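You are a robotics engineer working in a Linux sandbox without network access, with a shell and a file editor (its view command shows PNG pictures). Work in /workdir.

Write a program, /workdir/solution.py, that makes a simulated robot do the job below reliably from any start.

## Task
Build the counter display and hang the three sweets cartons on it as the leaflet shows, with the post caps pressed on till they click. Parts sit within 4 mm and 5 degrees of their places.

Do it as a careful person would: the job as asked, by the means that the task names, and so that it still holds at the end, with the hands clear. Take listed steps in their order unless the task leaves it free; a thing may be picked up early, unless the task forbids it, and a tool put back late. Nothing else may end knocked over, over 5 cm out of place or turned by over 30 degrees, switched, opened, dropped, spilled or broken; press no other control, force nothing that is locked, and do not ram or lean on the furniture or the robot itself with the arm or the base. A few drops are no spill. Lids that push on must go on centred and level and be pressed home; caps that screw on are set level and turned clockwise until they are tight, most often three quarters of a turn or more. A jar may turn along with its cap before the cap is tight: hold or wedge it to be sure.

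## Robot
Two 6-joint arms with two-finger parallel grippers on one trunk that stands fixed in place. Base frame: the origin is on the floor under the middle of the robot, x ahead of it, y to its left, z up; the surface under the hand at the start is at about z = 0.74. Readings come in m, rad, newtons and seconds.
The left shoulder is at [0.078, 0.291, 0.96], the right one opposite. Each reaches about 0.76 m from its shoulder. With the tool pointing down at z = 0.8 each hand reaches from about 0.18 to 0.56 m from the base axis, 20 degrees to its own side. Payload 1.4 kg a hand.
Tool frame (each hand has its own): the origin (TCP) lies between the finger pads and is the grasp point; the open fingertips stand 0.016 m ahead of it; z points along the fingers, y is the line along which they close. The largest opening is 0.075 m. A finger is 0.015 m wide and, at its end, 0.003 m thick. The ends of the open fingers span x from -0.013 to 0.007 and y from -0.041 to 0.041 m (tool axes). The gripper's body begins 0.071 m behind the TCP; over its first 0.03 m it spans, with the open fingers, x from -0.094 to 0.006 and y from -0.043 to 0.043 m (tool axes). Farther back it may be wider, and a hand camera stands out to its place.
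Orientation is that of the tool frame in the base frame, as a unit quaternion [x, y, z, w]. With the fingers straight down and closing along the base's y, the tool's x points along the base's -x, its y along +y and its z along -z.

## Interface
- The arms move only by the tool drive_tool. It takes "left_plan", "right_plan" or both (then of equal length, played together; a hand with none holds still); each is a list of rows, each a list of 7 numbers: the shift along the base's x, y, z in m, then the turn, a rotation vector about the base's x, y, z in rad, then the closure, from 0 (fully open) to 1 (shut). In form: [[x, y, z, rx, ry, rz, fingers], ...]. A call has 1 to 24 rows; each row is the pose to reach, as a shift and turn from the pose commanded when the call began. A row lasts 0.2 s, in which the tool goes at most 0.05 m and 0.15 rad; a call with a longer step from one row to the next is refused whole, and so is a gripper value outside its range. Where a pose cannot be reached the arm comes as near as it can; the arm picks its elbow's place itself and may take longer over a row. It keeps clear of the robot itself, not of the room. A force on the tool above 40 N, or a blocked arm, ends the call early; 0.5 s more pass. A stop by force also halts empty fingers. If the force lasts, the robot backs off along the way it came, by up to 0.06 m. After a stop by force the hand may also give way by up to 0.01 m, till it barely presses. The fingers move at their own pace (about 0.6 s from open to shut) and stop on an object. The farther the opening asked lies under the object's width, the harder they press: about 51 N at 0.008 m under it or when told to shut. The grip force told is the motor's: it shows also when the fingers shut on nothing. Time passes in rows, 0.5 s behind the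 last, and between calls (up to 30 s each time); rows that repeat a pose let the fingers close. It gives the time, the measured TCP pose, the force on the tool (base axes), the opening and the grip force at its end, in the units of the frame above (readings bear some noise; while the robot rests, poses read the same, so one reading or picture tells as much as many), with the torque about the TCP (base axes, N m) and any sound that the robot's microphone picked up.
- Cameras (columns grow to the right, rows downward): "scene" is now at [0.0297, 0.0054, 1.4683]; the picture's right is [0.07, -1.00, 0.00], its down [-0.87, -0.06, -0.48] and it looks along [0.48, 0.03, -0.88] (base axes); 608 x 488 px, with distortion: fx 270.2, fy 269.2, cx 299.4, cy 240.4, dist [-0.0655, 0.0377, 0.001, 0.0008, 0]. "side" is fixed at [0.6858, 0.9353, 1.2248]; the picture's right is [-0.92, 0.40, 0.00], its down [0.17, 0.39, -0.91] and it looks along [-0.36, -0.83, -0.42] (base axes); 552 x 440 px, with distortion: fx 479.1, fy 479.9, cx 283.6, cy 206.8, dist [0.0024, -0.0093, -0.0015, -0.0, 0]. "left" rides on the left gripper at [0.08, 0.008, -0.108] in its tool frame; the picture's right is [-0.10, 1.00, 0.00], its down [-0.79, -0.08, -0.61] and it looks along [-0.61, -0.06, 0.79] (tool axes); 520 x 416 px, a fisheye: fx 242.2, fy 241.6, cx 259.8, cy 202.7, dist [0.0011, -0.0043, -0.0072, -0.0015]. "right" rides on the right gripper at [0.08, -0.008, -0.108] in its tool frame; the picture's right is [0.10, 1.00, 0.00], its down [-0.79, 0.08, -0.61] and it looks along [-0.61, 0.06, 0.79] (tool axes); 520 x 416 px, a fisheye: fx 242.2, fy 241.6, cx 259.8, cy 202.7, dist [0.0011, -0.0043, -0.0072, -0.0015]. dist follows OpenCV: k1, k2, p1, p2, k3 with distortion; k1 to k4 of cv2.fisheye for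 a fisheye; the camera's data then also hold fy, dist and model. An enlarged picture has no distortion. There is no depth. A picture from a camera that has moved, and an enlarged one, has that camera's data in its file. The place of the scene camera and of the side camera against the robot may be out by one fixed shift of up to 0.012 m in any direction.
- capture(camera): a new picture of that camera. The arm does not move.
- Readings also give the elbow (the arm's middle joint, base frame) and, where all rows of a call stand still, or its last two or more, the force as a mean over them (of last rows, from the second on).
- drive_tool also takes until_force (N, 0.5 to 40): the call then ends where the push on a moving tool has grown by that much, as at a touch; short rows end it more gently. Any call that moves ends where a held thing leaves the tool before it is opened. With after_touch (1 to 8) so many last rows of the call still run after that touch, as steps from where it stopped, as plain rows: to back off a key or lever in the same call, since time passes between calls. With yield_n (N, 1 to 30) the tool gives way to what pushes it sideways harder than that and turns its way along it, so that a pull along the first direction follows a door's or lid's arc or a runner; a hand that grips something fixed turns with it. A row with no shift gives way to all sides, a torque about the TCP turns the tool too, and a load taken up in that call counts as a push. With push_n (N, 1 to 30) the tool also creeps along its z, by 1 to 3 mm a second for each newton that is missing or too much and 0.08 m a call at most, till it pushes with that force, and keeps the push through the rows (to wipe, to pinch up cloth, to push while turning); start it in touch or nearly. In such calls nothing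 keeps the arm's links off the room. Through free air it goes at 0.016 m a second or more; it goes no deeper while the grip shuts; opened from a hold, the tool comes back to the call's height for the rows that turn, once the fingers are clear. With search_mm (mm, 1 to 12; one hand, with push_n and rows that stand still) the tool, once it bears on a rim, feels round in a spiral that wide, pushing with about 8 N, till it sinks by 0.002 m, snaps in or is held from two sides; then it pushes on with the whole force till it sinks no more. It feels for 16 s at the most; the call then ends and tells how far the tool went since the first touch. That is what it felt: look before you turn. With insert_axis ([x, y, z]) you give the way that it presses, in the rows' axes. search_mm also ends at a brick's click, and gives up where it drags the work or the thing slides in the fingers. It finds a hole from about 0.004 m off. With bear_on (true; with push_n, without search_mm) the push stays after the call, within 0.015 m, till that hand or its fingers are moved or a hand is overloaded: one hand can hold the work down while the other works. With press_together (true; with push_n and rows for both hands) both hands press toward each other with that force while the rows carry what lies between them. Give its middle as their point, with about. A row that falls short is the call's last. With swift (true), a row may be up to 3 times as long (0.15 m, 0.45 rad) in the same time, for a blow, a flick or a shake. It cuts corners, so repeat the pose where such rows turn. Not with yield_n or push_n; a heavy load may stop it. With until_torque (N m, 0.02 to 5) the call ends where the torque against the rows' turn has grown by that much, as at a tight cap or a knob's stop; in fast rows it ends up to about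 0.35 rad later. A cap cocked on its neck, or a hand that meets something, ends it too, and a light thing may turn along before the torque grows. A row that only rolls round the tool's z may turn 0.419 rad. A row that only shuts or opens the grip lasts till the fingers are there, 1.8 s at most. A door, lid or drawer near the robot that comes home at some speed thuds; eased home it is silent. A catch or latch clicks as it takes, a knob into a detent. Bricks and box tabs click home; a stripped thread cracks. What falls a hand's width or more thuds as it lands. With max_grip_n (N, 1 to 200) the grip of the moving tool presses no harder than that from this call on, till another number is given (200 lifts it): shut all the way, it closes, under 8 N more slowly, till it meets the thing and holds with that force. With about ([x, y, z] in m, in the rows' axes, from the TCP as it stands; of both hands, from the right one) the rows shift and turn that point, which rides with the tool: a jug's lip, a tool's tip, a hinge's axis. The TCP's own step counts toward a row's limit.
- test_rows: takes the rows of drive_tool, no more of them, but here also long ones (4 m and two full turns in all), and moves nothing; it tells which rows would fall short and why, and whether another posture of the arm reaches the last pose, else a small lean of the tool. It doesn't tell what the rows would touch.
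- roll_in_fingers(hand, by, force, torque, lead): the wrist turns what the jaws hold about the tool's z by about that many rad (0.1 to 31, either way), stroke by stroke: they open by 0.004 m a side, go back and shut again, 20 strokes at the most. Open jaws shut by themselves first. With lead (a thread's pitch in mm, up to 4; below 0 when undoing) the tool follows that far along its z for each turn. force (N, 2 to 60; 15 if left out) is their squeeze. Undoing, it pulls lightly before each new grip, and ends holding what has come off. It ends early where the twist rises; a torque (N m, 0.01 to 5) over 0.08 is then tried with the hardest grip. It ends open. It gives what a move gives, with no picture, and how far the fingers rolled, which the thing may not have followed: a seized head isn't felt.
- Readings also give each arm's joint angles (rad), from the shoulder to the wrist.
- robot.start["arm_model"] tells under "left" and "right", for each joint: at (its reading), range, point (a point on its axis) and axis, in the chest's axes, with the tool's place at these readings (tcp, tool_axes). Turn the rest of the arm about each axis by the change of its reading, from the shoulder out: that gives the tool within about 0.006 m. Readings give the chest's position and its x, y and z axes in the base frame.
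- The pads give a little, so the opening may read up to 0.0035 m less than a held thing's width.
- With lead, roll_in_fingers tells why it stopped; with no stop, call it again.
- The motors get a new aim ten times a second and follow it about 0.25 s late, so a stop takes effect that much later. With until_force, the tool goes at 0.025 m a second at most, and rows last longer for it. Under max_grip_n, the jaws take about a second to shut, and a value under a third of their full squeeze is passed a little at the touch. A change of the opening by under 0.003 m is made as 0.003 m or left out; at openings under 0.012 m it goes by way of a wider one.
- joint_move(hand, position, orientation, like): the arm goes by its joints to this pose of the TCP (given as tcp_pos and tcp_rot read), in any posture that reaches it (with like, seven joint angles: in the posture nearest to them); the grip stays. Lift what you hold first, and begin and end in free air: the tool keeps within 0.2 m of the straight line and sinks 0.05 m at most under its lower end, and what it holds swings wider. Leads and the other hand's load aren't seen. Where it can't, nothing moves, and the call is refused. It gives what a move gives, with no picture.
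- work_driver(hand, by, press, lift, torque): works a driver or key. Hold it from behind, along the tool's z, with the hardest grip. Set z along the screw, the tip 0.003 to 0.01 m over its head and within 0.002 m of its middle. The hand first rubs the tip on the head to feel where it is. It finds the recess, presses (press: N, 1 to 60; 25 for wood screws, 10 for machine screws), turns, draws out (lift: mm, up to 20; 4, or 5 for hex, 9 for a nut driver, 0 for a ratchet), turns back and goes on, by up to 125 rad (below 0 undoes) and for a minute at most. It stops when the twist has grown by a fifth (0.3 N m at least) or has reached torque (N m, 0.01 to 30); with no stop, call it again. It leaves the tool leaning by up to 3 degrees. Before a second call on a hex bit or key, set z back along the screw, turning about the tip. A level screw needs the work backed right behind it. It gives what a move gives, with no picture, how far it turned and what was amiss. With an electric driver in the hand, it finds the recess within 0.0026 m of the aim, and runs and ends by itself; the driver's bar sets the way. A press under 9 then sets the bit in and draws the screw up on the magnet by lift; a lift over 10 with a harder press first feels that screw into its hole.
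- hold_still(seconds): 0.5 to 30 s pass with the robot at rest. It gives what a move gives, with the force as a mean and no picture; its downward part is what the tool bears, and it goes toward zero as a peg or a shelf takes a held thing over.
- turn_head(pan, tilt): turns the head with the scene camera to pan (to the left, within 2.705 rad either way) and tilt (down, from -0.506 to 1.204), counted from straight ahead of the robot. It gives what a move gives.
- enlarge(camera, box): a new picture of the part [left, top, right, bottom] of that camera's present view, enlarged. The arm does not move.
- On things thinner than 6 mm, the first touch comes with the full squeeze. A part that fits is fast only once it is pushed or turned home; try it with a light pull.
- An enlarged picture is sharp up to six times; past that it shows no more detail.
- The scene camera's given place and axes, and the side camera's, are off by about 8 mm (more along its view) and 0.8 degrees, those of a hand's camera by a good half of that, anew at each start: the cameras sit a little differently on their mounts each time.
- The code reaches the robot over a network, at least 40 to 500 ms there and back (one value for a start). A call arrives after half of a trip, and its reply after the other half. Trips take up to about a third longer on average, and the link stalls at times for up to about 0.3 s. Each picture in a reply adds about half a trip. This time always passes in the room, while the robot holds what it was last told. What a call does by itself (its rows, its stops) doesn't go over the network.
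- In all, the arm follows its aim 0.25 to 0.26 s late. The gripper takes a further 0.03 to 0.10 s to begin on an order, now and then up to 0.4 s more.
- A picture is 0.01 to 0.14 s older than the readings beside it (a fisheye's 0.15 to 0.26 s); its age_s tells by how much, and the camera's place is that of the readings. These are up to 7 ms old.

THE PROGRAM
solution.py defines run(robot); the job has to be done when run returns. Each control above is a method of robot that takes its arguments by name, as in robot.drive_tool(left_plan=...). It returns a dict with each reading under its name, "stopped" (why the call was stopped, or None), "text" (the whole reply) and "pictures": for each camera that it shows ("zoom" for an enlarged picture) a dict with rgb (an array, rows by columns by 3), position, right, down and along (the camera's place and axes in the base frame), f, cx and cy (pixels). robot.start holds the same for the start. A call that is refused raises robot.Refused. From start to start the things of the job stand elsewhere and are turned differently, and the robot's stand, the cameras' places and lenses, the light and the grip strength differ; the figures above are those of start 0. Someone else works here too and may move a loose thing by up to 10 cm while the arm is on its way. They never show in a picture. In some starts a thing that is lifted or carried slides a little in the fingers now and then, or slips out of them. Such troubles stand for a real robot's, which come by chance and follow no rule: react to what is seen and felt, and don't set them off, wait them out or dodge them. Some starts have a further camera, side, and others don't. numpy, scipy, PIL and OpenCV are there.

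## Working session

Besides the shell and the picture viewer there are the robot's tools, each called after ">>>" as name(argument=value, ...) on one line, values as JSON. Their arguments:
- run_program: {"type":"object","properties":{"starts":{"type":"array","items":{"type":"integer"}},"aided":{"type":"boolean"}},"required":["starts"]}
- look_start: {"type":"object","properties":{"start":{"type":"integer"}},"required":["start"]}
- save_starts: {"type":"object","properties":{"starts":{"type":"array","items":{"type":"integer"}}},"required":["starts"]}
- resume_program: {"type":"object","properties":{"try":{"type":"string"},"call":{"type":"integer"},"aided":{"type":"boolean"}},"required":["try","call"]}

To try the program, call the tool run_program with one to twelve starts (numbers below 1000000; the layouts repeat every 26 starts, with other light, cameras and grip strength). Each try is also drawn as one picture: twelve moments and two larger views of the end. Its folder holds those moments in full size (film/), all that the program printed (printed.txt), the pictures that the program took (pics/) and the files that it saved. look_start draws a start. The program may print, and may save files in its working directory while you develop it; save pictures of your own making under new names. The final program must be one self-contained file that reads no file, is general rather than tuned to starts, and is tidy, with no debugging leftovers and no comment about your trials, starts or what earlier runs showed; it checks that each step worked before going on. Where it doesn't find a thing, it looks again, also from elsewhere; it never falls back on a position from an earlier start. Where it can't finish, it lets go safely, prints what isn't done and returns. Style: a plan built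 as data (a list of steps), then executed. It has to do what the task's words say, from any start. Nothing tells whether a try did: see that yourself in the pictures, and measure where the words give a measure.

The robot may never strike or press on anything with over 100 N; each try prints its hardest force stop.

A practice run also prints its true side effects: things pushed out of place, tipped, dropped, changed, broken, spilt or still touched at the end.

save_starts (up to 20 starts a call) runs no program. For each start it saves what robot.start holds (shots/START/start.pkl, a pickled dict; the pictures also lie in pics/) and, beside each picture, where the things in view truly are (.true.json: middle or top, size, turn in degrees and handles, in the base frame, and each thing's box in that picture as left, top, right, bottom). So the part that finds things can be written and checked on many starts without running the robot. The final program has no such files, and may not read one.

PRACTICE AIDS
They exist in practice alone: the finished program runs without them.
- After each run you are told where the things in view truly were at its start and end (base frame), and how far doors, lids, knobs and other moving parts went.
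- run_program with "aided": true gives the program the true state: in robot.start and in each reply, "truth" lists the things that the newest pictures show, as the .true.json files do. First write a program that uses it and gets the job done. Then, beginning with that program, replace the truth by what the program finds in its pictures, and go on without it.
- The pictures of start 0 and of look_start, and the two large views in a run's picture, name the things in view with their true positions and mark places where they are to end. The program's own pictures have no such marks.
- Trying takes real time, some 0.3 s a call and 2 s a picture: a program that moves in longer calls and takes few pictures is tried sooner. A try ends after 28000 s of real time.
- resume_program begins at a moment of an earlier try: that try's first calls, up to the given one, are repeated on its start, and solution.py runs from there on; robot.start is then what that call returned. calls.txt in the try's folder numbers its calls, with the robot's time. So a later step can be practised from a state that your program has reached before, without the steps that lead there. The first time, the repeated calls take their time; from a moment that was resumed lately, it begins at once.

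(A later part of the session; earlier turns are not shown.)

```bash
cd /workdir; cat src/g_job.py
```

```text
from f_robot import *  # DEV


# ---------------------------------------------------------------- keeping track of the parts

# Left-hand tool poses in the base frame (mm, then lean, heading and roll in degrees); the right hand's are mirrored.
LOOKOUTS = [(300, 250, 1000, 0, 0, 0), (350, 200, 970, 20, -50, 20), (330, 120, 980, 10, 40, -50), (380, 280, 960, 5, -20, -70)]
FOUND = 0.15


def ball(middle, radius):
    return middle + radius * np.vstack([np.zeros(3), np.eye(3), -np.eye(3)])


def nearest_same(part, T, like):
    """Pose T, turned so that the part looks the same and comes nearest to the pose like."""
    return max((T @ same for same in SAME[part.kind]), key=lambda S: np.trace(S[:3, :3].T @ like[:3, :3]))


def doubt(part, frame, spread):
    """Covariance of a part's pose about its middle, from the spread of its shifts and turns in a frame of its own."""
    middle = inv(frame) @ pose(part.shape.centre)
    J = untwist(inv(middle) @ twist(1e-5 * np.eye(6)) @ middle).T / 1e-5 * spread
    return J @ J.T


def in_fingers(hand):
    return doubt(hand.part, hand.grasp.tool, sigmas((4, 1, 4), (1.2, 5, 1.2)))


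def in_place(part):
    """How a part may sit in its fixture or in the display."""
    shift, angle = {"foot": (0.7, 0.15), "post": (0.7, 0.7), "hook": (1.5, 1.5), "cap": (1.5, 2), "carton": (4, 4)}.get(part.kind, (1.5, 1))
    return doubt(part, np.eye(4), sigmas(shift, angle))


class Eyes:
    """Finds the parts and measures where they are."""

    def __init__(self, rig):
        self.rig, self.world, self.hands = rig, rig.world, rig.hands

    def lookout(self, hand, k):
        x, y, z, lean, heading, roll = LOOKOUTS[k]
        side = hand.arm.side
        T = inv(self.world.kit) @ at(x, side * y, z, rot(Z, side * heading * DEG) @ rot(Y, -lean * DEG) @ rot(Z, side * roll * DEG) @ DOWN)
        if hand.arm.gap(hand.arm.solve(T)[None], OPEN, self.world.planes(hand.index))[0] < 0.02:
            return []
        hand.travel_to(T)
        return self.rig.look(hand)[1]

    def survey(self):
        """Finds the head's place and the loose things, and learns each arm's errors."""
        tiles = self.rig.tiles()
        self.rig.fit_head(tiles, sigmas(3, 0.5))
        views = self.rig.head_views(tiles)
        self.locate_lost(views)
        for hand in self.hands:
            views += [view for k in range(len(LOOKOUTS)) for view in self.lookout(hand, k)]
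            hand.park()
        for part in self.world.loose():
            self.recognise(part, views)
        self.locate_lost(views)

    def lost(self):
        return [p for p in self.world.parts if p.pose is None]

    def locate_lost(self, views):
        """Looks for each lost part in the seats of its kind, and lying anywhere."""
        for part in self.lost():
            bodies = self.world.standing()
            seats = self.world.free_seats(part)
            options = [(*confirm(part, self.world.as_built(seat).pose, views, bodies), seat) for seat in seats]
            options = [option for option in options if option[0] > FOUND]
            if not any(score > 2 * FOUND for score, _, _ in options):
                options.append((*search(part, views, bodies), None))
            score, T, seat = max(options, key=lambda option: option[0])
            if score > FOUND:
                part.lay(T, seat)
            TRACE.found(self, part)  # DEV

    def recognise(self, part, views):
        """Finds a loose part anew near where it was; if it is not there, it counts as lost."""
        score, T = identify(part, part.middle, views, self.world.standing([part]))
        if score > FOUND:
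            part.lay(nearest_same(part, T, part.pose))
        else:
            part.lose()
        TRACE.found(self, part, score, views)  # DEV

    def gone(self, part, view):
        """Whether a view shows bare ground where a loose part should be."""
        if not colour_tells(part, part.middle):
            return False
        projection, vote = view.patch(part, part.middle, self.world.standing([part]))
        return vote[outlines(part.shape, projection @ part.pose[None], vote.shape)[0] > 0].mean() < -0.4

    def glance(self):
        """Looks whether the loose things are still where they were, and finds those that are not."""
        view, = self.rig.head_views([self.rig.capture("scene")])
        moved = [part for part in self.world.loose() if self.gone(part, view)]
        for part in moved:
            TRACE.say("gone", part.name)  # DEV
            part.lose()
        if moved:
            self.find_lost()

    def find_lost(self):
        """Searches from the head, then from the free hands."""
        for hand in self.hands:
            hand.park()
        views = self.rig.head_views(self.rig.tiles())
        for part in self.world.loose():
            if any(self.gone(part, view) for view in views):
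                self.recognise(part, views)
        self.locate_lost(views)
        for hand in self.hands if not any(hand.part for hand in self.hands) else ():
            for k in range(len(LOOKOUTS)):
                if self.lost():
                    views += self.lookout(hand, k)
                    self.locate_lost(views)
            hand.park()

    def measure(self, hand, part, point):
        """Looks closely at a part that the hand is about to take at point, or has just left."""
        if part.seat.name == "table":
            self.recognise(part, self.rig.look(hand, spots=[ball(part.middle, min(part.shape.radius * 1.4, 0.1))], unsure=[part])[1])
        elif all(self.rig.look(hand, {part: wide * in_place(part)}, [ball(point, 0.04)])[0][part] < SURE for wide in (1, 16)):
            part.lose()
        if part.pose is None:
            raise Trouble(f"the {part.name} is not where it was")

    def check_hold(self, hand, seat=None):
        """Measures how the part sits in the fingers, and where the parts stand that make the seat."""
        part, mates = hand.part, self.world.mates(seat) if seat else []
        mine, spots = apply(part.pose, part.shape.points), []
        for mate in mates:
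            theirs = apply(mate.pose, mate.shape.points)
            apart = norm(mine[:, None] - theirs, axis=2)
            close = apart < apart.min() + 0.022
            spots.append(np.vstack([mine[close.any(1)], theirs[close.any(0)]]))
        for wide, enough in ((1, 0.42), (10, 0.36), (1, SURE)):
            doubts = {part: wide * in_fingers(hand), **{mate: in_place(mate) for mate in mates}}
            before = [mate.pose for mate in mates]
            quality, views = self.rig.look(hand, doubts, spots or [mine[::7]])
            for mate, T in zip(mates, before):
                mate.pose = mate.pose if self.world.sits_well(mate) else T
            if not quality[part] < enough:
                return
            if wide > 1:
                self.seek_in_hand(hand, views)
        raise Trouble(f"the {part.name} is not to be made out in the {hand.name} hand")

    def seek_in_hand(self, hand, views):
        """Finds a part that has slid or swung far in the fingers, or has turned flat to the pads."""
        part, grasp, tool = hand.part, hand.grasp.tool, hand.tool
        closing = grasp[:3, 1]
        flat = Rotation.align_vectors([np.sign(closing) * (np.abs(closing) == np.abs(closing).max())], [closing])[0].as_matrix()
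        holds = [grasp, pose(grasp[:3, 3], flat @ grasp[:3, :3])][:1 + (hand.grasp.skew > 4 * DEG)]
        moves = [at(x, 0, z + 8) @ turn(Y, a) @ at(z=-8) for a in (0, -15, 15, -30, 30, -50, 50, -75, 75)
                 for x, z in ((0, 0), (12, 0), (-12, 0), (0, 12))[:4 if abs(a) < 20 else 1]]
        bodies = self.world.standing([part])
        fits = [fit_part(part, tool @ move @ inv(hold), views, bodies, sigmas(4, 5)) for hold in holds for move in moves]
        T, match = max(fits, key=lambda fit: fit[1])
        TRACE.say("seek in hand", round(match, 2), (step_between(part.pose, T) / sigmas(1, 1)).round())  # DEV
        if match > 0.4:
            part.pose, hand.grasp = T, replace(hand.grasp, tool=inv(T) @ tool)


# ---------------------------------------------------------------- handling the parts

# Shifts (mm) with which one try after another aims at a seat.
NUDGES = [(0, 0), (0, 0), (0, 1), (0, -1), (1, 0), (-1, 0), (1.4, 1.4), (-1.4, -1.4)]


class Handler:
    """Picks parts up, passes them from hand to hand and puts them into seats."""

    def __init__(self, rig, eyes):
        self.rig, self.eyes, self.world, self.hands = rig, eyes, rig.world, rig.hands

    def holder(self, part):
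        return next((hand for hand in self.hands if hand.part is part), None)

    @contextlib.contextmanager
    def trying(self, place, grasp):
        """Notes a grasp at a place if it ends in trouble, so that the next try differs."""
        try:
            yield
        except Trouble:
            self.world.failures.append((grasp.hand, place @ grasp.tool))
            raise

    def close_in(self, hand, part, grasp, back):
        """From the stand-off to the grasp; shuts the fingers."""
        T = part.pose @ grasp.tool
        hand.aim = hand.read
        stopped = hand.slide(T @ pose(0.8 * back), T, until_force=12)
        if not stopped and hand.off(T) < 8 * MM:
            hand.settle(T, 1.3 * MM)
        if hand.off(T) < 5 * MM and hand.take(part, grasp):
            return
        hand.slide(T @ pose(back))
        raise Trouble(f"the {hand.name} hand did not get hold of the {part.name}")

    def pick(self, hand, part, grasp):
        """Takes a part out of its seat, unless a close look shows that it lies otherwise than the grasp needs."""
        self.hands[1 - hand.index].park()
        back = self.world.reach(part, replace(part.seat, pose=part.pose), grasp[None])[1][0]
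        expected = part.pose
        hand.travel_to(part.pose @ grasp.tool @ pose(back), opening(grasp.width))
        self.eyes.measure(hand, part, apply(part.pose, grasp.tool[:3, 3]))
        seat = replace(part.seat, pose=part.pose)
        if same_pose(part, expected, part.pose, 2 * MM, 2.5 * DEG) or (
                same_pose(part, expected, part.pose, 8 * MM, 12 * DEG) and np.isfinite(self.world.reach(part, seat, grasp[None])[0][0])):
            self.close_in(hand, part, grasp, back)
            hand.slide(*[T @ grasp.tool for T in seat.poses()[1:]])
            self.eyes.check_hold(hand)

    def hand_over(self, giver, leg):
        part, taker = giver.part, self.hands[1 - giver.index]
        taker.park()
        giver.travel_to(leg.seat.pose @ giver.grasp.tool)
        self.eyes.check_hold(giver)
        back = self.world.meeting(part, leg.seat.pose, leg.taker, leg.grasp)[1]
        away = self.world.meeting(part, leg.seat.pose, leg.grasp, leg.taker)[1]
        taker.travel_to(part.pose @ leg.taker.tool @ pose(back), opening(leg.taker.width))
        spots = [ball(apply(part.pose, leg.taker.tool[:3, 3]), 0.05)]
        if self.rig.look(taker, {part: doubt(part, pose(part.shape.centre), sigmas(3, 2.5))}, spots)[0][part] < SURE:
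            raise Trouble(f"the {taker.name} hand does not see the {part.name}")
        self.close_in(taker, part, leg.taker, back)
        giver.let_go()
        giver.slide(giver.tool @ pose(away))
        giver.park()
        self.eyes.check_hold(taker)

    def line_up(self, hand, seat, nudge):
        """Brings the held part to the start of its way into a seat. Gives the tool's poses along that way."""
        for _ in range(3):
            if seat.name != "table":
                self.eyes.check_hold(hand, seat)
            way = [at(*nudge) @ T @ hand.grasp.tool for T in self.world.as_built(seat).poses()[::-1]]
            if hand.arm.slack(hand.arm.solve(np.array(way))).min() < -0.015:
                raise Trouble(f"the {hand.part.name} has turned too far in the fingers")
            corners = apply(inv(hand.grasp.tool), hand.part.shape.corners)
            heights = corners @ way[0][2, :3]
            near = hand.off(way[0], corners) < 7 * MM
            hand.settle(way[0], (1.2 if seat.mouth else 3) * MM, corners[heights < heights.min() + 0.02])
            if near:
                break
        return way

    @staticmethod
    def rub(hand, T, radius, lift):
        """Moves the part round in a circle, lift mm higher than tool pose T has it, and ends at T."""
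        middle = pose(apply(T @ inv(hand.grasp.tool), hand.part.shape.centre))
        hand.slide(*[middle @ at(radius * np.cos(a), radius * np.sin(a), lift) @ turn(Z, 0.4 * radius * np.cos(3 * a)) @ inv(middle) @ T
                     for a in np.arange(9) * np.pi / 4], T)

    def pass_rim(self, hand, seat, way):
        """Lowers the part a little past the seat's rim. While it catches there, it is rubbed round in wider circles."""
        depth = min(12, seat.mouth + 1)
        T = at(z=seat.mouth - depth - seat.way[0][2]) @ way[-2]
        hand.slide(*way[1:-1], T, step=0.008)
        for radius in (2.5, 4.5, None):
            sunk = depth - hand.above(T) / MM
            TRACE.say("probe", round(sunk, 1))  # DEV
            if sunk > min(6, seat.mouth / 2.5):
                return True
            if radius:
                self.rub(hand, T, radius, max(depth - 6, 0))
        return False

    def enter(self, hand, seat, way):
        """Takes the part along the way into the seat. Tells whether it went in."""
        if seat.mouth:
            if not self.pass_rim(hand, seat, way):
                return False
        elif len(way) > 2:
            if hand.slide(*way[1:-1], until_force=6) or hand.off(way[-2]) > 6 * MM:
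                return False
            hand.settle(way[-2], 1.3 * MM)
        if seat.name.startswith("notch"):
            return self.find_notch(hand, way[-1])
        stopped = hand.slide(way[-1], until_force=10)
        for force in (2, 5):
            if not stopped and hand.above(way[-1]) > 2.5 * MM:
                hand.press(way[-1], force)
        TRACE.say("entered", round(hand.above(way[-1]) / MM, 1))  # DEV
        return hand.above(way[-1]) < (0.015 if seat.name == "table" else 5 * MM)

    @staticmethod
    def find_notch(hand, T):
        """Lowers a hook whose lip is behind the board. While it lands on a tooth, it is lifted and tried to the side.

        It is let go in any case, since pulling it back could lift the board.
        """
        hand.slide(T, step=0.005)
        for aside in (0, 1.3, -1.3, 2.4, -2.4):
            TRACE.say("entered", round(hand.above(T) / MM, 1), (1000 * step_between(T, hand.tool)).round(1))  # DEV
            if hand.above(T) < 4 * MM:
                break
            hand.slide(at(0, aside, 11) @ T)
            hand.settle(at(0, aside, 11) @ T, 0.8 * MM, inv(hand.grasp.tool)[None, :3, 3])
            hand.slide(at(y=aside) @ T, step=0.005)
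        return True

    def press_home(self, part):
        """Presses a cap down on its middle with the shut fingertips, harder and harder, till it clicks."""
        presses = fingertip_presses((0, 0, part.shape.corners[:, 2].max() / MM))
        cost, backs = self.world.reach(part, replace(part.seat, pose=part.pose, way=up(5)), presses)
        best = (cost + presses.cost).argmin()
        if not np.isfinite(cost[best]):
            raise Trouble(f"there is no way to press the {part.name}")
        hand, press, clicks = self.hands[presses.hand[best]], presses[best], self.rig.clicks
        TRACE.say("press", hand.name, press.tool[:3, 2].round(2), press.tool[:3, 0].round(2), cost[best].round(2))  # DEV
        with self.trying(part.pose, press):
            self.hands[1 - hand.index].park()
            hand.travel_to(part.pose @ press.tool @ pose(backs[best]), 0)
            self.eyes.measure(hand, part, part.middle)
            T = self.world.as_built(part.seat).pose @ press.tool
            hand.slide(at(z=10) @ T)
            hand.settle(at(z=10) @ T, MM)
            hand.slide(T, step=0.005)
            for force in (7, 13, 17, 21, 25, 30):
                hand.press(T, force)
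                TRACE.say("cap", force, (1000 * step_between(T, hand.tool)).round(1), hand.reading("force"))  # DEV
                part.clicked = self.rig.clicks > clicks
                if part.clicked or norm((hand.tool - T)[:2, 3]) > 7 * MM:
                    break
            hand.press(T, 0)
            hand.slide(at(z=10) @ T, T @ pose(backs[best]))
            self.eyes.measure(hand, part, part.middle)
            if not part.clicked:
                raise Trouble(f"the {part.name} did not click")

    def put(self, hand, leg):
        """Brings the held part into a seat, lets go, backs off and looks at it."""
        part, seat, clicks = hand.part, leg.seat, self.rig.clicks
        back = self.world.reach(part, seat, leg.grasp[None])[1][0]
        self.hands[1 - hand.index].park()
        hand.travel_to(self.world.as_built(seat).poses()[-1] @ hand.grasp.tool)
        for nudge in NUDGES:
            way = self.line_up(hand, seat, nudge)
            if self.enter(hand, seat, way):
                break
            hand.slide(*way[-2::-1])
        else:
            raise Trouble(f"the {part.name} does not go into place")
        hand.let_go()
        seat, part.clicked = SEATS.get(seat.name, seat), self.rig.clicks > clicks
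        part.lay(nearest_same(part, self.world.as_built(seat).pose, seat.pose), seat)
        point = hand.tool[:3, 3]
        hand.slide(hand.tool @ pose(back), step=0.008)
        self.eyes.measure(hand, part, point)

    def route(self, part, goal, without=()):
        hand = self.holder(part)
        return self.world.route(part, hand.grasp[None] if hand else self.world.pickups(part, without), goal, without)

    def bring(self, part, goal, leg=None):
        """Takes a part to the goal seat, by way of other seats or the other hand where one grasp will not do."""
        for _ in range(12):
            hand = self.holder(part)
            if not leg or hand and not (hand.index == leg.grasp.hand
                                        and same_pose(part, inv(hand.grasp.tool), inv(leg.grasp.tool), 2 * MM, 3 * DEG)):
                leg = self.route(part, goal)
            TRACE.leg(self, part, leg)  # DEV
            if leg is None:
                raise Trouble(f"no way to bring the {part.name} there")
            if not hand:
                with self.trying(part.pose, leg.grasp):
                    self.pick(self.hands[leg.grasp.hand], part, leg.grasp)
                leg = leg if self.holder(part) else None
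            elif leg.taker is not None:
                with self.trying(leg.seat.pose, leg.taker):
                    self.hand_over(hand, leg)
            else:
                with self.trying(leg.seat.pose, leg.grasp):
                    self.put(hand, leg)
                if leg.final:
                    return
                leg = None
        raise Trouble(f"the {part.name} does not get any nearer")

    def get_rid(self, hand):
        """Puts down whatever the hand holds, wherever it can."""
        if not hand.part:
            return
        leg = self.world.riddance(hand.part, hand.grasp)
        if leg is None:
            raise Trouble(f"there is nowhere to put the {hand.part.name} down")
        with self.trying(leg.seat.pose, leg.grasp):
            self.put(hand, leg)


# ---------------------------------------------------------------- the job

@dataclass(frozen=True)
class Step:
    words: str
    kind: str
    goal: str
    colour: str = None
    action: str = "place"

    def takes(self, part):
        return part.kind == self.kind and self.colour in (None, part.colour)


PLAN = [
    Step("the left post into the foot", "post", "socket 0"),
    Step("the right post into the foot", "post", "socket 1"),
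    Step("the plain pegboard into the grooves", "plain", "grooves plain"),
    Step("the notched pegboard into the grooves", "notched", "grooves notched"),
    Step("the left hook into its notch", "hook", "notch 0"),
    Step("the middle hook into its notch", "hook", "notch 1"),
    Step("the right hook into its notch", "hook", "notch 2"),
    Step("the sign into the grooves", "sign", "grooves sign"),
    Step("the left cap onto its post", "cap", "top 0"),
    Step("the left cap pressed till it clicks", "cap", "top 0", action="press"),
    Step("the right cap onto its post", "cap", "top 1"),
    Step("the right cap pressed till it clicks", "cap", "top 1", action="press"),
    Step("the red carton onto the left hook", "carton", "peg 0", "red"),
    Step("the yellow carton onto the middle hook", "carton", "peg 1", "yellow"),
    Step("the pink carton onto the right hook", "carton", "peg 2", "pink"),
]
MOST_SETBACKS = 8


class Job:
    def __init__(self, robot, plan):
        self.plan, self.finished, self.checks = plan, set(), collections.Counter()
        self.rig = Rig(robot)
        self.world, self.hands = self.rig.world, self.rig.hands
        self.eyes = Eyes(self.rig)
        self.handler = Handler(self.rig, self.eyes)
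        self.world.parts += [Part(f"{step.colour} carton", "carton", None, None, step.colour) for step in plan if step.colour]
        self.world.parts += [Part("cap", "cap", None, None, "black") for step in plan if step.action == "press"]

    def is_done(self, step):
        part = self.world.in_seat(step.goal)
        return part and (part.clicked if step.action == "press" else step in self.finished)

    def undone(self):
        return [step for step in self.plan if not self.is_done(step)]

    def goal_of(self, part):
        steps = [step for step in self.plan if step.takes(part)]
        return SEATS[min(steps, key=lambda step: norm(SEATS[step.goal].pose[:3, 3] - part.middle)).goal]

    def put_aside(self, part, helps=lambda: True):
        """Moves a loose part to a better place, one at which helps() holds."""
        T, seat = part.pose, part.seat
        for leg in self.world.asides(part, self.goal_of(part)):
            part.lay(leg.seat.pose)
            good = helps()
            part.lay(T, seat)
            if good:
                self.handler.bring(part, leg.seat, leg)
                return True
        return False

    def clear_behind(self):
        """Moves the loose things that the display would shut in, each when it is easiest to get at."""
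        for part in self.world.loose():
            if part.kind in SET_DOWN and part.middle[0] > -0.06 and (later := self.world.built().hardship(part)) > 2.8:
                now, soon = self.world.hardship(part), self.world.built(["post"]).hardship(part)
                TRACE.say("behind", part.name, "%.1f %.1f %.1f" % (now, soon, later))  # DEV
                if now < later - 0.7 and (now < soon + 0.3 or all(self.world.in_seat(f"socket {i}") for i in (0, 1))):
                    self.put_aside(part)

    def clear_way(self, part, goal):
        """Moves a loose thing that stands in the way of a part."""
        others = [p for p in self.world.loose() if p is not part and p.kind in SET_DOWN]
        others.sort(key=lambda p: min(norm(p.middle - part.middle), norm(p.middle - goal.pose[:3, 3])))
        for count in (1, 2, 3):
            for group in itertools.combinations(others[:5 - count // 2], count):
                if self.handler.route(part, goal, group):
                    for blocker in group:
                        TRACE.say("blocker", blocker.name)  # DEV
                        if self.put_aside(blocker, lambda: self.handler.route(part, goal, [p for p in group if p is not blocker])):
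                            return
        raise Trouble(f"there is no way to get at the {part.name}")

    def candidates(self, step):
        """The parts that could be used for a step, the handiest first."""
        used = [self.world.in_seat(other.goal) for other in self.finished if other is not step]
        spare = [p for p in self.world.parts if step.takes(p) and p not in used]
        if any(p.pose is None for p in spare):
            self.eyes.find_lost()
        spare = [p for p in spare if p.pose is not None]
        if not spare:
            raise Trouble(f"no {step.kind} is to be found")
        return sorted(spare, key=lambda p: (p is not self.world.in_seat(step.goal), self.handler.holder(p) is None, -p.middle[1]))

    def place(self, step):
        """Works on bringing a part to its seat. The step is finished only once the part has been seen to sit well."""
        goal, part = SEATS[step.goal], self.world.in_seat(step.goal)
        self.finished.discard(step)
        if part and step.takes(part):
            self.checks[step] += 1
            TRACE.say("sits", part.name, (step_between(self.world.as_built(part.seat).pose @ pose(part.shape.centre), nearest_same(part, part.pose, part.seat.pose) @ pose(part.shape.centre)) / sigmas(1, 1)).round(1))  # DEV
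            if self.world.sits_well(part) or part.kind == "cap" or self.checks[step] > 3:
                return self.finished.add(step)
        for hand in self.hands:
            if hand.part and not step.takes(hand.part):
                self.handler.get_rid(hand)
        self.eyes.glance()
        if step.kind in ("post", "plain") and not any(hand.part for hand in self.hands):
            self.clear_behind()
        parts = self.candidates(step)
        if self.world.in_seat(step.goal) is not part:
            return
        for part in parts:
            if leg := self.handler.route(part, goal):
                return self.handler.bring(part, goal, leg)
            if hand := self.handler.holder(part):
                return self.handler.get_rid(hand)
        self.clear_way(parts[0], goal)

    def press(self, step):
        """Presses a cap home. After two tries without a click it is first set on anew."""
        part = self.world.in_seat(step.goal)
        self.checks[step] += 1
        if self.checks[step] % 3 == 0:
            self.handler.bring(part, SEATS[step.goal])
        else:
            self.handler.press_home(part)

    def inspect(self):
        """Looks the finished display over from the head, with the hands out of the way."""
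        for hand in self.hands:
            hand.park()
        views = self.rig.head_views([self.rig.enlarge("scene", self.rig.head_picture, apply(inv(self.rig.head), ball(at(z=140)[:3, 3], 0.15)))])
        for step in self.plan:
            part = self.world.in_seat(step.goal)
            score = confirm(part, part.pose, views, self.world.standing([part]))[0]
            TRACE.found(self, part)  # DEV
            if score < FOUND:
                part.lose()
                raise Trouble(f"the {part.name} is no longer in its place")

    def recover(self):
        """Gets the free hands clear, and finds what has been lost."""
        for hand in self.hands:
            hand.withdraw()
        if self.eyes.lost():
            self.eyes.find_lost()

    def execute(self):
        """Does the first step that is still to do, again and again, and gives up after too many setbacks on one."""
        setbacks = collections.Counter()
        chores = [self.eyes.survey]
        while max(setbacks.values(), default=0) < MOST_SETBACKS:
            step = next(iter(self.undone()), None)
            try:
                if chores:
                    chores.pop()()
                elif step:
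                    setbacks[step] or TRACE.save(self, str(self.plan.index(step)))  # DEV
                    setbacks[step] += 0.5
                    getattr(self, step.action)(step)
                else:
                    return self.inspect()
            except Exception as trouble:
                print(f"Setback: {trouble}.")
                TRACE.say("TROUBLE", trouble, "" if isinstance(trouble, Trouble) else "BUG " + __import__("traceback").format_exc())  # DEV
                setbacks[step] += 0.5
                self.world.seed += 1
                chores.append(self.recover)

    def leave(self):
        """Puts down what is held and takes the hands away."""
        for hand in self.hands:
            for action in [self.handler.get_rid] * 3 + [Hand.withdraw] * 2:
                with contextlib.suppress(Trouble):
                    action(hand)


def run(robot):
    try:
        job = Job(robot, PLAN)
    except Trouble as trouble:
        return print(f"Nothing is done: {trouble}.")
    job.execute()
    job.leave()
    for step in job.undone():
        print(f"Not done: {step.words}.")
```

```bash
cd /workdir; cat src/f_robot.py; cat src/b_shapes.py
```

```text
from e_finding import *  # DEV
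from tracing import TRACE  # DEV


# ---------------------------------------------------------------- moving and looking

class Trouble(Exception):
    """A step did not go as planned; the job looks again and goes on from what it finds."""


def read_joints(reply, name):
    return np.array(reply[name + "_joint angles"])[[0, 1, 3, 4, 5, 6]]


class Hand:
    """One arm with its gripper and camera. Poses are true ones, in the kit frame."""

    def __init__(self, rig, index):
        self.rig, self.index, self.name = rig, index, HANDS[index]
        self.arm = rig.world.arms[index]
        start = rig.robot.start
        told = self.arm.shoulder @ links(self.arm.side, read_joints(start, self.name))[-1]
        self.calibration = Calibration(self.arm, inv(told) @ Picture(start["pictures"][self.name]).told)
        self.local = np.eye(4)      # what the last picture showed beyond the calibration
        self.aim = self.read        # the readings that the arm would come to if nothing held it back
        self.closure = 0.0
        self.part = self.grasp = None

    def reading(self, what):
        return self.rig.reply[f"{self.name}_{what}"]

    @property
    def read(self):
        return read_joints(self.rig.reply, self.name)

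    @property
    def joints(self):
        return self.calibration.true_joints(self.read)

    @property
    def tool(self):
        return self.local @ self.calibration.tool(self.read)

    @property
    def load(self):
        return self.part and (self.part.shape, inv(self.grasp.tool))

    def bodies(self):
        return self.arm.bodies(self.joints, self.reading("width"))

    def drive(self, postures, **options):
        """Goes through true postures, a row each; tells why it stopped, if it did."""
        reads = [self.aim]
        for goal in map(self.calibration.read_joints, postures):
            step = step_between(*links(self.arm.side, np.array([reads[-1], goal]))[-1])
            reads += list(np.linspace(reads[-1], goal, int(max(norm(step[:3]) / 0.047, norm(step[3:]) / 0.142)) + 2)[1:])
        told = links(self.arm.side, np.array(reads))[-1]
        for first in range(0, len(reads) - 1, 24):
            rows = step_between(told[first], told[first + 1:first + 25])
            reply = self.rig.call("drive_tool", **{self.name + "_plan": np.c_[rows, np.full(len(rows), self.closure)].tolist()}, **options)
            stopped = reply["stopped"]
            self.aim = self.read if stopped or "out of reach" in reply["text"] else reads[first + len(rows)]
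            if stopped:
                break
        TRACE.drove(self, postures, options)  # DEV
        if self.part:
            self.part.pose = self.tool @ inv(self.grasp.tool)
        for hand in self.rig.hands:
            hand.feel()
        return stopped

    def feel(self):
        if self.part and self.reading("width") < self.grasp.width * 0.4:
            part, self.part, self.grasp = self.part, None, None
            part.lose()
            raise Trouble(f"the {part.name} slipped out of the {self.name} hand")

    def slide(self, *stops, step=0.012, **options):
        """Goes straight to each of the tool poses in turn."""
        stops = (self.local @ self.calibration.tool(self.aim), *stops)
        poses = np.concatenate([[*straight(a, b, step, 0.08), b] for a, b in zip(stops, stops[1:])])
        return self.drive(self.arm.solve(inv(self.local) @ poses), **options)

    def off(self, T, points=np.zeros((1, 3))):
        """How far points that ride with the tool are, at the most, from where tool pose T would put them."""
        return norm(apply(self.tool, points) - apply(T, points), axis=1).max()

    def above(self, T):
        """How far the held part's corners are, at the most, above where tool pose T would put them."""
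        return apply((self.tool - T) @ inv(self.grasp.tool), self.part.shape.corners)[:, 2].max()

    def settle(self, T, tolerance, points=np.zeros((1, 3))):
        """Takes up what the soft joints leave over, in free air."""
        for _ in range(3):
            if self.off(T, points) < tolerance:
                break
            self.aim = self.read
            self.slide(T)

    def press(self, T, force):
        """Stays at tool pose T and bears down with a force, by leading each soft joint as far as it will give."""
        q = self.arm.solve(inv(self.local) @ T)
        heights = self.arm.frames(q + 1e-5 * np.eye(7, 6, -1))[-1][:, 2, 3]
        lead = -force * (heights[1:] - heights[0]) / 1e-5 / STIFFNESS
        return self.drive(np.linspace(self.calibration.true_joints(self.aim), q + lead, 4)[1:])

    def travel(self, q, width=None):
        """Goes to a posture round everything that is in the way; the fingers take the opening meanwhile."""
        other = self.rig.hands[1 - self.index]
        self.local, self.aim = np.eye(4), self.read
        planes = planes_of(self.rig.world.bodies([self.part]) + other.bodies())
        widest = max(self.reading("width"), width or 0)
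        path = Wayfinder(self.arm, self.rig.world.rng, (self.joints, q), lambda q: self.arm.gap(q, widest, planes, self.load)).find()
        if path is None or self.arm.slack(q) < 0 or self.arm.gap(q[None], width or widest, planes, self.load)[0] < -2 * MM:
            raise Trouble(f"no free way for the {self.name} arm")
        if width is not None:
            self.closure = 1 - width / OPEN
        postures = []
        for a, b in zip(path, path[1:]):
            fine = self.arm.frames(np.linspace(a, b, 41))[-1]
            steps = step_between(fine[:-1], fine[1:])
            rate = max(norm(steps[:, :3], axis=1).max() / 0.045, norm(steps[:, 3:], axis=1).max() / 0.138, np.abs(b - a).max() / 10)
            n = int(40 * rate) + 1
            postures += [a + (b - a) * t / n for t in (0.4, *(np.arange(n - 1) + 1.3), n - 0.15, n)]
        stopped = self.drive(postures)
        miss = norm(step_between(self.tool, self.arm.frames(q)[-1])[:3])
        if stopped or miss > 0.02:
            raise Trouble(f"the {self.name} arm did not get through: {stopped}")

    def travel_to(self, T, width=None):
        self.travel(self.arm.solve(T), width)

    def park(self):
        if not self.part and np.abs(self.joints - PARKED).max() > 0.15:
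            self.travel(PARKED)

    def withdraw(self):
        """Parks an empty hand. If it has just lost a part or finds no free way, it first feels its way back and up."""
        if not self.part and self.closure == 1:
            self.feel_away()
            self.fingers(0.7)
        try:
            self.park()
        except Trouble:
            self.feel_away()
            self.park()

    def feel_away(self):
        self.aim = self.read
        self.slide(at(z=15) @ self.tool @ at(z=-35), until_force=8)

    def fingers(self, closure, **options):
        self.closure = closure
        self.rig.call("drive_tool", **{self.name + "_plan": [[0] * 6 + [closure]]}, **options)

    def take(self, part, grasp):
        self.fingers(1, max_grip_n=float(grasp.force))
        width, least = self.reading("width"), grasp.width * (1 - grasp.skew) - 4 * MM
        if not max(least, 1.5 * MM) < width < grasp.width + 3 * MM:
            self.fingers(1 - opening(grasp.width) / OPEN)
            return False
        self.part, self.grasp = part, replace(grasp, cost=np.zeros(()), width=np.minimum(grasp.width, width + 2 * MM))
        part.seat, part.clicked = None, False
        return True

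    def let_go(self):
        width, self.part, self.grasp = self.grasp.width, None, None
        self.fingers(1 - opening(width) / OPEN)


class Rig:
    """The robot with both hands and the head camera, and what is known of the things before it."""

    def __init__(self, robot):
        self.robot, self.reply, self.clicks = robot, robot.start, 0
        self.fold_arms()
        self.call("turn_head", pan=0, tilt=0.95)
        self.head_picture = self.capture("scene")
        kit = find_foot(self.head_picture)
        self.world = World(kit)
        self.world.parts = [Part(name, kind, SEATS[seat].pose, SEATS[seat], colour) for name, kind, colour, seat in PACKED]
        self.head = inv(kit) @ self.head_picture.told
        self.fit_head([self.head_picture], np.r_[sigmas(8, 0.8)[:5], 2 * DEG])
        kit = self.head_picture.told @ inv(self.head)
        self.world.place(pose([*kit[:2, 3], MAT_Z * MM], rot(Z, np.arctan2(kit[1, 0], kit[0, 0]))))
        self.hands = [Hand(self, i) for i in (0, 1)]
        self.mat = {name: mat_colour(self.head_picture, self.head, self.world.standing()) for name in ("scene", *HANDS)}

    def call(self, control, **arguments):
        try:
            reply = getattr(self.robot, control)(**arguments)
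        except self.robot.Refused as refusal:
            raise Trouble(f"{control} was refused: {refusal}")
        if "left_width" in reply:
            self.reply = reply
        self.clicks += any(sound in str(reply.get("heard")) for sound in ("snap", "click"))
        TRACE.call(self, control, arguments, reply)  # DEV
        return reply

    def fold_arms(self):
        """Swings both arms out to the sides, high over the table and out of the head's view."""
        plans = {}
        for name, side in zip(HANDS, (1, -1)):
            T = links(side, np.linspace(read_joints(self.reply, name), PARKED, 23))[-1]
            plans[name + "_plan"] = np.c_[step_between(T[0], T[1:]), np.zeros(22)].tolist()
        self.call("drive_tool", **plans)

    def capture(self, camera):
        return Picture(self.call("capture", camera=camera)["pictures"][camera])

    def enlarge(self, camera, whole, points):
        """An enlarged picture round points, which are given in the camera's frame."""
        uv = whole.project(points).clip(0, whole.size)
        width = np.clip((np.ptp(uv, axis=0) * [1, 1.25]).max() * 1.15 + 10, whole.size[0] / 6, whole.size[0])
        half = np.array([0.5, 0.4]) * width
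        middle = ((uv.min(0) + uv.max(0)) / 2).clip(half, whole.size - half)
        box = np.r_[middle - half, middle + half].astype(int).tolist()
        return Picture(self.call("enlarge", camera=camera, box=box)["pictures"]["zoom"])

    def arms(self):
        return [body for hand in self.hands for body in hand.bodies()]

    def fit_head(self, pics, doubt):
        shapes, poses = zip(*self.world.bodies(self.world.loose()))
        fit = fit_edges(pics, shapes, lambda x: ([twist(x) @ self.head] * len(pics), np.array(poses)), np.diag(doubt**2))
        if fit.match.mean() < 0.3:
            raise Trouble("the kit is not to be seen on the table")
        self.head = twist(fit.x) @ self.head

    def tiles(self):
        """The whole work top in enlarged pictures from the head."""
        return [self.enlarge("scene", self.head_picture, apply(inv(self.head), np.array(rect(span(120, x), span(150, y), 20)) * MM))
                for x in (-120, 150) for y in (-430, -145, 145, 430)]

    def head_views(self, pics):
        return [View(pic, self.head, self.arms(), self.mat["scene"]) for pic in pics]

    def look(self, hand, doubts=(), spots=(), unsure=()):
        """Fits the hand's camera, and each part in doubts (part: covariance about its middle), to new pictures.

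        spots are groups of points to enlarge, with the hand's camera and with the head's. Parts in unsure are left out.
        Gives how well each doubted part matches (nan if it is out of sight), and the views.
        """
        calibration, doubts, world = hand.calibration, dict(doubts), self.world
        whole = self.capture(hand.name)
        read = joints_for(hand.arm.side, inv(hand.arm.shoulder) @ whole.told @ inv(calibration.told_mount))
        camera, J, scatter = calibration.expect(read)
        if hand.part:
            hand.part.pose = camera @ inv(calibration.mount) @ inv(hand.grasp.tool)
        parts = list(doubts) + [p for p in world.parts if p not in doubts and p not in unsure and p.pose is not None]
        own = hand.bodies()
        bodies = [(p.shape.bare() if p in world.loose() and p not in doubts else p.shape, p.pose) for p in parts]
        bodies += world.furniture() + self.hands[1 - hand.index].bodies() + own
        shapes, poses = [b[0] for b in bodies], np.array([b[1] for b in bodies])
        riding = [k for k, p in enumerate(parts) if p is hand.part] + list(range(len(bodies) - len(own), len(bodies)))
        centres = pose(np.array([p.shape.centre for p in doubts]).reshape(-1, 3))

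        def enlarged(name, picture, eye):
            found = []
            for points in spots:
                seen = apply(inv(eye), points)
                shown = picture.shows(seen)
                if (shown & ~hidden(points, eye[:3, 3], planes_of(self.arms()))).mean() > 0.15:
                    found.append(self.enlarge(name, picture, seen[shown]))
            return found

        near, far = [whole] + enlarged(hand.name, whole, camera), enlarged("scene", self.head_picture, self.head)

        def place(x):
            moves = twist(x.reshape(-1, 6))
            T = poses.copy()
            T[:len(doubts)] = T[:len(doubts)] @ centres @ moves[2:] @ inv(centres)
            T[riding] = camera @ moves[0] @ inv(camera) @ T[riding]
            return [camera @ moves[0]] * len(near) + [self.head @ moves[1]] * len(far), T

        prior = block_diag(2 * (J @ calibration.cov @ J.T + scatter), np.diag(sigmas(0.3, 0.02) ** 2), *doubts.values())
        fit = fit_edges(near + far, shapes, place, prior)
        cameras, found = place(fit.x)
        calibration.update(J, scatter, prior[:6, :6], fit.x[:6], np.linalg.inv(fit.information)[:6, :6])
        tool = cameras[0] @ inv(calibration.mount)
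        hand.local = tool @ inv(calibration.tool(read))
        quality = {part: fit.quality(k) if (fit.owner == k).sum() >= 10 else np.nan for k, part in enumerate(doubts)}
        for k, part in enumerate(doubts):
            if fit.quality(k) > SURE:
                part.pose = found[k]
                if part is hand.part:
                    hand.grasp = replace(hand.grasp, tool=inv(part.pose) @ tool)
        colour = mat_colour(whole, cameras[0], world.standing() + self.arms())
        self.mat[hand.name] = self.mat[hand.name] if colour is None else colour
        TRACE.look(self, hand, near + far, cameras, shapes, poses, found, fit, doubts, quality)  # DEV
        return quality, [View(pic, cameras[0], self.arms(), self.mat[hand.name]) for pic in near] + self.head_views(far)


SURE = 0.3      # the share of a part's edges that must show for it to count as seen
PACKED = [("foot", "foot", "black", "mat"),
          *[("post", "post", "blue", f"holder {i}") for i in (0, 1)],
          ("plain pegboard", "plain", "blue", "rack plain"),
          ("notched pegboard", "notched", "white", "rack notched"),
          *[("hook", "hook", "metal", f"rail {i}") for i in (0, 1, 2)],
          ("sign", "sign", "red", "rack sign")]
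from a_geometry import *  # DEV


# ---------------------------------------------------------------- shapes

FACES, GROUP = 12, 16
FAR = 0.04


class Shape:
    """Edges to look for, convex solids that hide and obstruct, and surface points that must stay clear."""

    def __init__(self, *pieces, spacing=10, pad=0):
        edges = [e for edges, _ in pieces for e in edges]
        self.edges = np.array([e[:2] for e in edges], float).reshape(-1, 2, 3) * MM
        self.radii = np.array([e[2] if len(e) > 2 else 0 for e in edges]) * MM
        hulls = [ConvexHull(np.array(v, float) * MM) for _, solids in pieces for v in solids]
        self.planes = np.array([self._planes(h) for h in hulls]).reshape(-1, FACES, 4)
        self.corners = np.vstack([h.points for h in hulls] or [self.edges.reshape(-1, 3)])
        self.hulls = [h.points for h in hulls]
        self.centre = (self.corners.min(0) + self.corners.max(0)) / 2
        self.radius = norm(self.corners - self.centre, axis=1).max()
        self.pad = pad * MM
        if hulls:
            groups = np.array(self._groups(np.vstack([self._skin(h, spacing * MM) for h in hulls])))
            self.points = groups.reshape(-1, 3)
            self.groups = np.ascontiguousarray(np.insert(groups, 3, 1, axis=2).transpose(0, 2, 1), np.float32)
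            self.middles = self.groups.mean(2)
            self.spreads = norm(self.groups - self.middles[..., None], axis=1).max(1)

    def bare(self):
        """The same shape with no edges to look for."""
        other = copy.copy(self)
        other.edges, other.radii = self.edges[:0], self.radii[:0]
        return other

    @staticmethod
    def _planes(hull):
        bounds = np.vstack([np.c_[np.eye(3), -hull.max_bound], np.c_[-np.eye(3), hull.min_bound]])
        planes = np.unique(hull.equations.round(6) + 0.0, axis=0)
        extra = [b for b in bounds if (planes[:, :3] @ b[:3]).max() < 0.999]
        return np.resize(np.vstack([planes, *extra]), (FACES, 4))

    @staticmethod
    def _skin(hull, spacing):
        found = []
        for a, b, c in hull.points[hull.simplices]:
            for u in np.linspace(0, 1, int(max(norm(b - a), norm(c - a)) / spacing * 2) + 2):
                found.append(np.linspace(a + u * (b - a), a + u * (c - a), int(u * norm(c - b) / spacing * 2) + 2))
        found = np.vstack(found)
        depth = np.sort(found @ Shape._planes(hull)[:, :3].T + Shape._planes(hull)[:, 3], axis=1)
        found = found[np.argsort(-(depth > -1e-6).sum(1), kind="stable")]
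        return np.vstack([hull.points, found[np.unique((found / spacing).round(), axis=0, return_index=True)[1]]])

    @staticmethod
    def _groups(points):
        if len(points) <= GROUP:
            return [np.resize(points, (GROUP, 3))]
        points = points[np.argsort(points[:, np.ptp(points, axis=0).argmax()])]
        half = GROUP * max(1, round(len(points) / GROUP / 2))
        return Shape._groups(points[:half]) + Shape._groups(points[half:])


def loop(P):
    return [(P[i - 1], P[i]) for i in range(len(P))]


def prism(A, B):
    return loop(A) + loop(B) + list(zip(A, B)), [list(A) + list(B)]


def rect(x, y, z):
    return [(x[0], y[0], z), (x[1], y[0], z), (x[1], y[1], z), (x[0], y[1], z)]


def box(x, y, z):
    return prism(rect(x, y, z[0]), rect(x, y, z[1]))


def plate(x, outline):
    return prism(*[[(face, y, z) for y, z in outline] for face in x])


def rounded(edges, radius):
    """The outlines of rods along these edges, which lie to either side as seen from the camera."""
    return [(a, b, s * radius) for a, b in edges for s in (1, -1)]


def span(half, middle=0):
    return middle - half, middle + half


def lines(piece):
    return piece[0], []


def solid(piece):
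    return [], piece[1]


def planes_of(bodies):
    """The solids of (shape, pose) pairs as planes in the outer frame."""
    return np.concatenate([np.zeros((0, FACES, 4))] + [shape.planes @ inv(T) for shape, T in bodies])


def gap(shape, T, planes):
    """For each of the poses T, how far the shape stays from the solids; at most FAR."""
    out = np.full(len(T), FAR)
    if not len(planes) or not len(T):
        return out
    planes, T = planes.astype(np.float32), T.astype(np.float32)
    centres = T @ np.append(shape.centre, 1).astype(np.float32)
    s, i = np.nonzero((np.swapaxes(planes, 0, 1) @ centres.T).max(0) < FAR + shape.radius + shape.pad)
    local = planes[s] @ T[i]
    g, k = np.nonzero((shape.middles @ local.transpose(1, 2, 0)).max(0) < FAR / 2 + shape.spreads[:, None] + shape.pad)
    distances = np.ascontiguousarray(np.swapaxes(local[k] @ shape.groups[g], 0, 1))
    np.minimum.at(out, i[k], distances.max(0).min(1) - shape.pad)
    return out


def hidden(P, eye, planes, skin=0.0004):
    """Which points have a solid between them and the eye."""
    at_eye = planes @ np.append(eye, 1)
    outside = at_eye.max(1) + 2 * min(skin, 0) > 0
    planes, at_eye = planes[outside], at_eye[outside]
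    height = (planes[..., :3] @ P.T + planes[..., 3:] + skin).astype(np.float32)
    rise = at_eye[..., None].astype(np.float32) + skin - height
    t = -height / np.where(np.abs(rise) < 1e-9, 1e-9, rise)
    return (np.where(rise < 0, t, 0).max(1).clip(0) < np.where(rise >= 0, t, 1).min(1).clip(None, 1)).any(0)


# ---------------------------------------------------------------- the robot's shape

OPEN = 0.075
HAND_EYE = np.array([0.08, 0, -0.108])


def finger(s, z, x, thick, **kw):
    return Shape(solid(prism(*[rect((x[i], 7), (0, s * thick[i]), z[i]) for i in (0, 1)])), **kw)


FINGERS = {s: [finger(s, (16, -15), (-5, -34), (3, 10), spacing=3.5),
               finger(s, (-15, -62), (-34, -100), (10, 29), spacing=9, pad=0.5)] for s in (1, -1)}
PALM = Shape(solid(box((-94, 7), span(43), (-85, -62))), solid(box((-90, -12), span(31), (-190, -85))),
             solid(box((-15, 75), span(14), (-131, -117))), solid(box((71, 105), span(23), (-140, -104))), spacing=12, pad=3)
LIMBS = [Shape(solid(box(*size)), spacing=28, pad=8) for size in (
    (span(45, 10), span(48), (-110, 40)), (span(42), span(46), (-40, 305)),
    ((-10, 250), span(38), (18, 98)), ((-35, 100), span(38), (-108, 38)))]


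def hand_bodies(T, width):
    """The hand's shapes with their poses, for tool poses T and openings."""
    shift = np.asarray(width)[..., None] * Y / 2
    return [(PALM, T)] + [(shape, T @ pose(s * shift)) for s in (1, -1) for shape in FINGERS[s]]


TRUNK = Shape(solid(box((-80, 138), span(455), (795, 848))), solid(box((-65, 15), span(40), (848, 1400))),
              solid(box((-70, 70), span(70), (1400, 1520))))
# The arms refuse to come nearer to the trunk than this, going by their own readings.
GUARD = Shape(solid(prism(*[[(x, y, z) for x, z in ((-100, 775), (148, 775), (160, 787), (160, 858), (148, 870), (-100, 870))]
                            for y in span(478)])), solid(box((-65, 40), span(65), (848, 1400))), spacing=2000)


# ---------------------------------------------------------------- the kit

TABLE_Z, MAT_Z = -9, 749
POST_X, POST_Y, POST_TOP = 25, 120, 260
NOTCHES = (70, 0, -70)
HOLDERS = ((95, -230), (95, -320))
RACK_Y, RACKS = 315, {"sign": -120, "plain": -30, "notched": 60}
RAIL_Y, RAIL_TOP = (-220, -290, -360), 50
MAT_X, MAT_Y = (-210, 150), span(450)

TABLE_X, TABLE_Y = (-255, 470), (-630, 560)
MAT = Shape(box(MAT_X, MAT_Y, (TABLE_Z + 0.5, 0)), spacing=1000)
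STANDS = Shape(*[box(span(21.5, x), span(23.5, y), (0, 30)) for x, y in HOLDERS],
               *[box((x + s * 4, x + s * 11.7), span(70, RACK_Y), (0, 17.5)) for x in RACKS.values() for s in (-1, 1)],
               box(span(3), span(95, RAIL_Y[1]), (0, RAIL_TOP)), spacing=1000)
FOOT = Shape(box(span(64.7), span(149.8), (2.3, 9.8)),
             *[box(span(13.8, POST_X), span(15.8, s * POST_Y), (9.8, 45)) for s in (-1, 1)], spacing=1000)
TABLE = Shape(solid(box((-250, 600), (-600, 1500), (-60, TABLE_Z))), spacing=2000)
ROOM = Shape(solid(prism(rect((165, 420), (40, 520), TABLE_Z), rect((260, 420), (40, 520), 270))),
             solid(box((170, 500), (480, 1200), (TABLE_Z, 150))), solid(box((-40, 170), (540, 1200), (TABLE_Z, 10))),
             solid(box((480, 600), span(1500), (-100, 1500))), spacing=2000)


def slots():
    return [(loop([(x, -2.5, z - 5.5), (x, 2.5, z - 5.5), (x, 2.5, z + 5.5), (x, -2.5, z + 5.5)]), [])
            for x in (-10.1, 10.1) for z in 45 + 20 * np.arange(9)]


def notched_board():
    top = [(-114, 85)]
    for y in sorted(NOTCHES):
        top += [(y - 12.5, 85), (y - 10.5, 81), (y - 10.5, 77), (y + 10.5, 77), (y + 10.5, 81), (y + 12.5, 85)]
    top.append((114, 85))
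    teeth = [solid(plate(span(3), t)) for t in ([(-114, 77)] + top[:4], top[4:10], top[10:16], top[16:] + [(114, 77)])]
    return Shape(lines(plate(span(3), [(-114, 0)] + top + [(114, 0)])), solid(box(span(3), span(114), (0, 77))), *teeth)


def carton():
    tab = [(-26, 65), (-26, 89), (-19, 96), (19, 96), (26, 89), (26, 65)]
    hole = [(-12, 71), (-12, 80), (0, 88), (12, 80), (12, 71)]
    frame = ([(-26, 65), (-26, 71), (26, 71), (26, 65)], [(-26, 88), (-26, 89), (-19, 96), (19, 96), (26, 89), (26, 88)],
             *[[(s * 26, 71), (s * 26, 88), (s * 12, 88), (s * 12, 71)] for s in (1, -1)])
    return Shape(box(span(17), span(26), (0, 50)), prism(rect(span(17), span(26), 50), rect(span(1.5), span(26), 65.5)),
                 lines(plate(span(1.5), tab)), lines(plate(span(1.5), hole)), *[solid(plate(span(1.5), f)) for f in frame])


def hook():
    def rod(a, b):
        ring = [2 * np.array([0, np.cos(t), np.sin(t)]) for t in np.arange(4) * np.pi / 2]
        return rounded([(a, b)], 2), [[end + r for end in (a, b) for r in ring]]

    root, knee, tip = np.array([[-6.7, 0, -30], [-52.8, 0, -30], [-59.4, 0, -24.8]])
    end = tip + 2.05 * rot(unit(tip - knee), np.arange(8) * np.pi / 4) @ Y
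    return Shape(box((-6.7, -3.7), span(10), (-40, 0)), box(span(6.7), span(10), (0, 4)), box((3.7, 6.7), span(10), (-17, 0)),
                 rod(root, knee), rod(knee, tip), (loop(end), []), spacing=5)


def cap():
    crown = rounded(loop(rect(span(10.2), span(12.2), 13)), 2)
    mouth = loop(rect(span(10.3), span(12.3), 0))
    return Shape(box(span(12.35), span(14.35), (0, 8)), (crown + mouth, []), solid(box(span(12.5), span(14.5), (8, 13.2))),
                 solid(prism(rect(span(12.5), span(14.5), 13.2), rect(span(10.6), span(12.6), 15.2))), spacing=6)


SHAPES = {
    "foot": FOOT,
    "post": Shape(box((-10, -3.4), span(12), (0, 250)), box((3.4, 10), span(12), (0, 250)),
                  solid(box(span(4), span(5), (0, 250))), *slots()),
    "plain": Shape(box(span(3), span(114), (0, 70))),
    "notched": notched_board(),
    "sign": Shape(box(span(3), span(114), (0, 50))),
    "hook": hook(),
    "cap": cap(),
    "carton": carton(),
}
```

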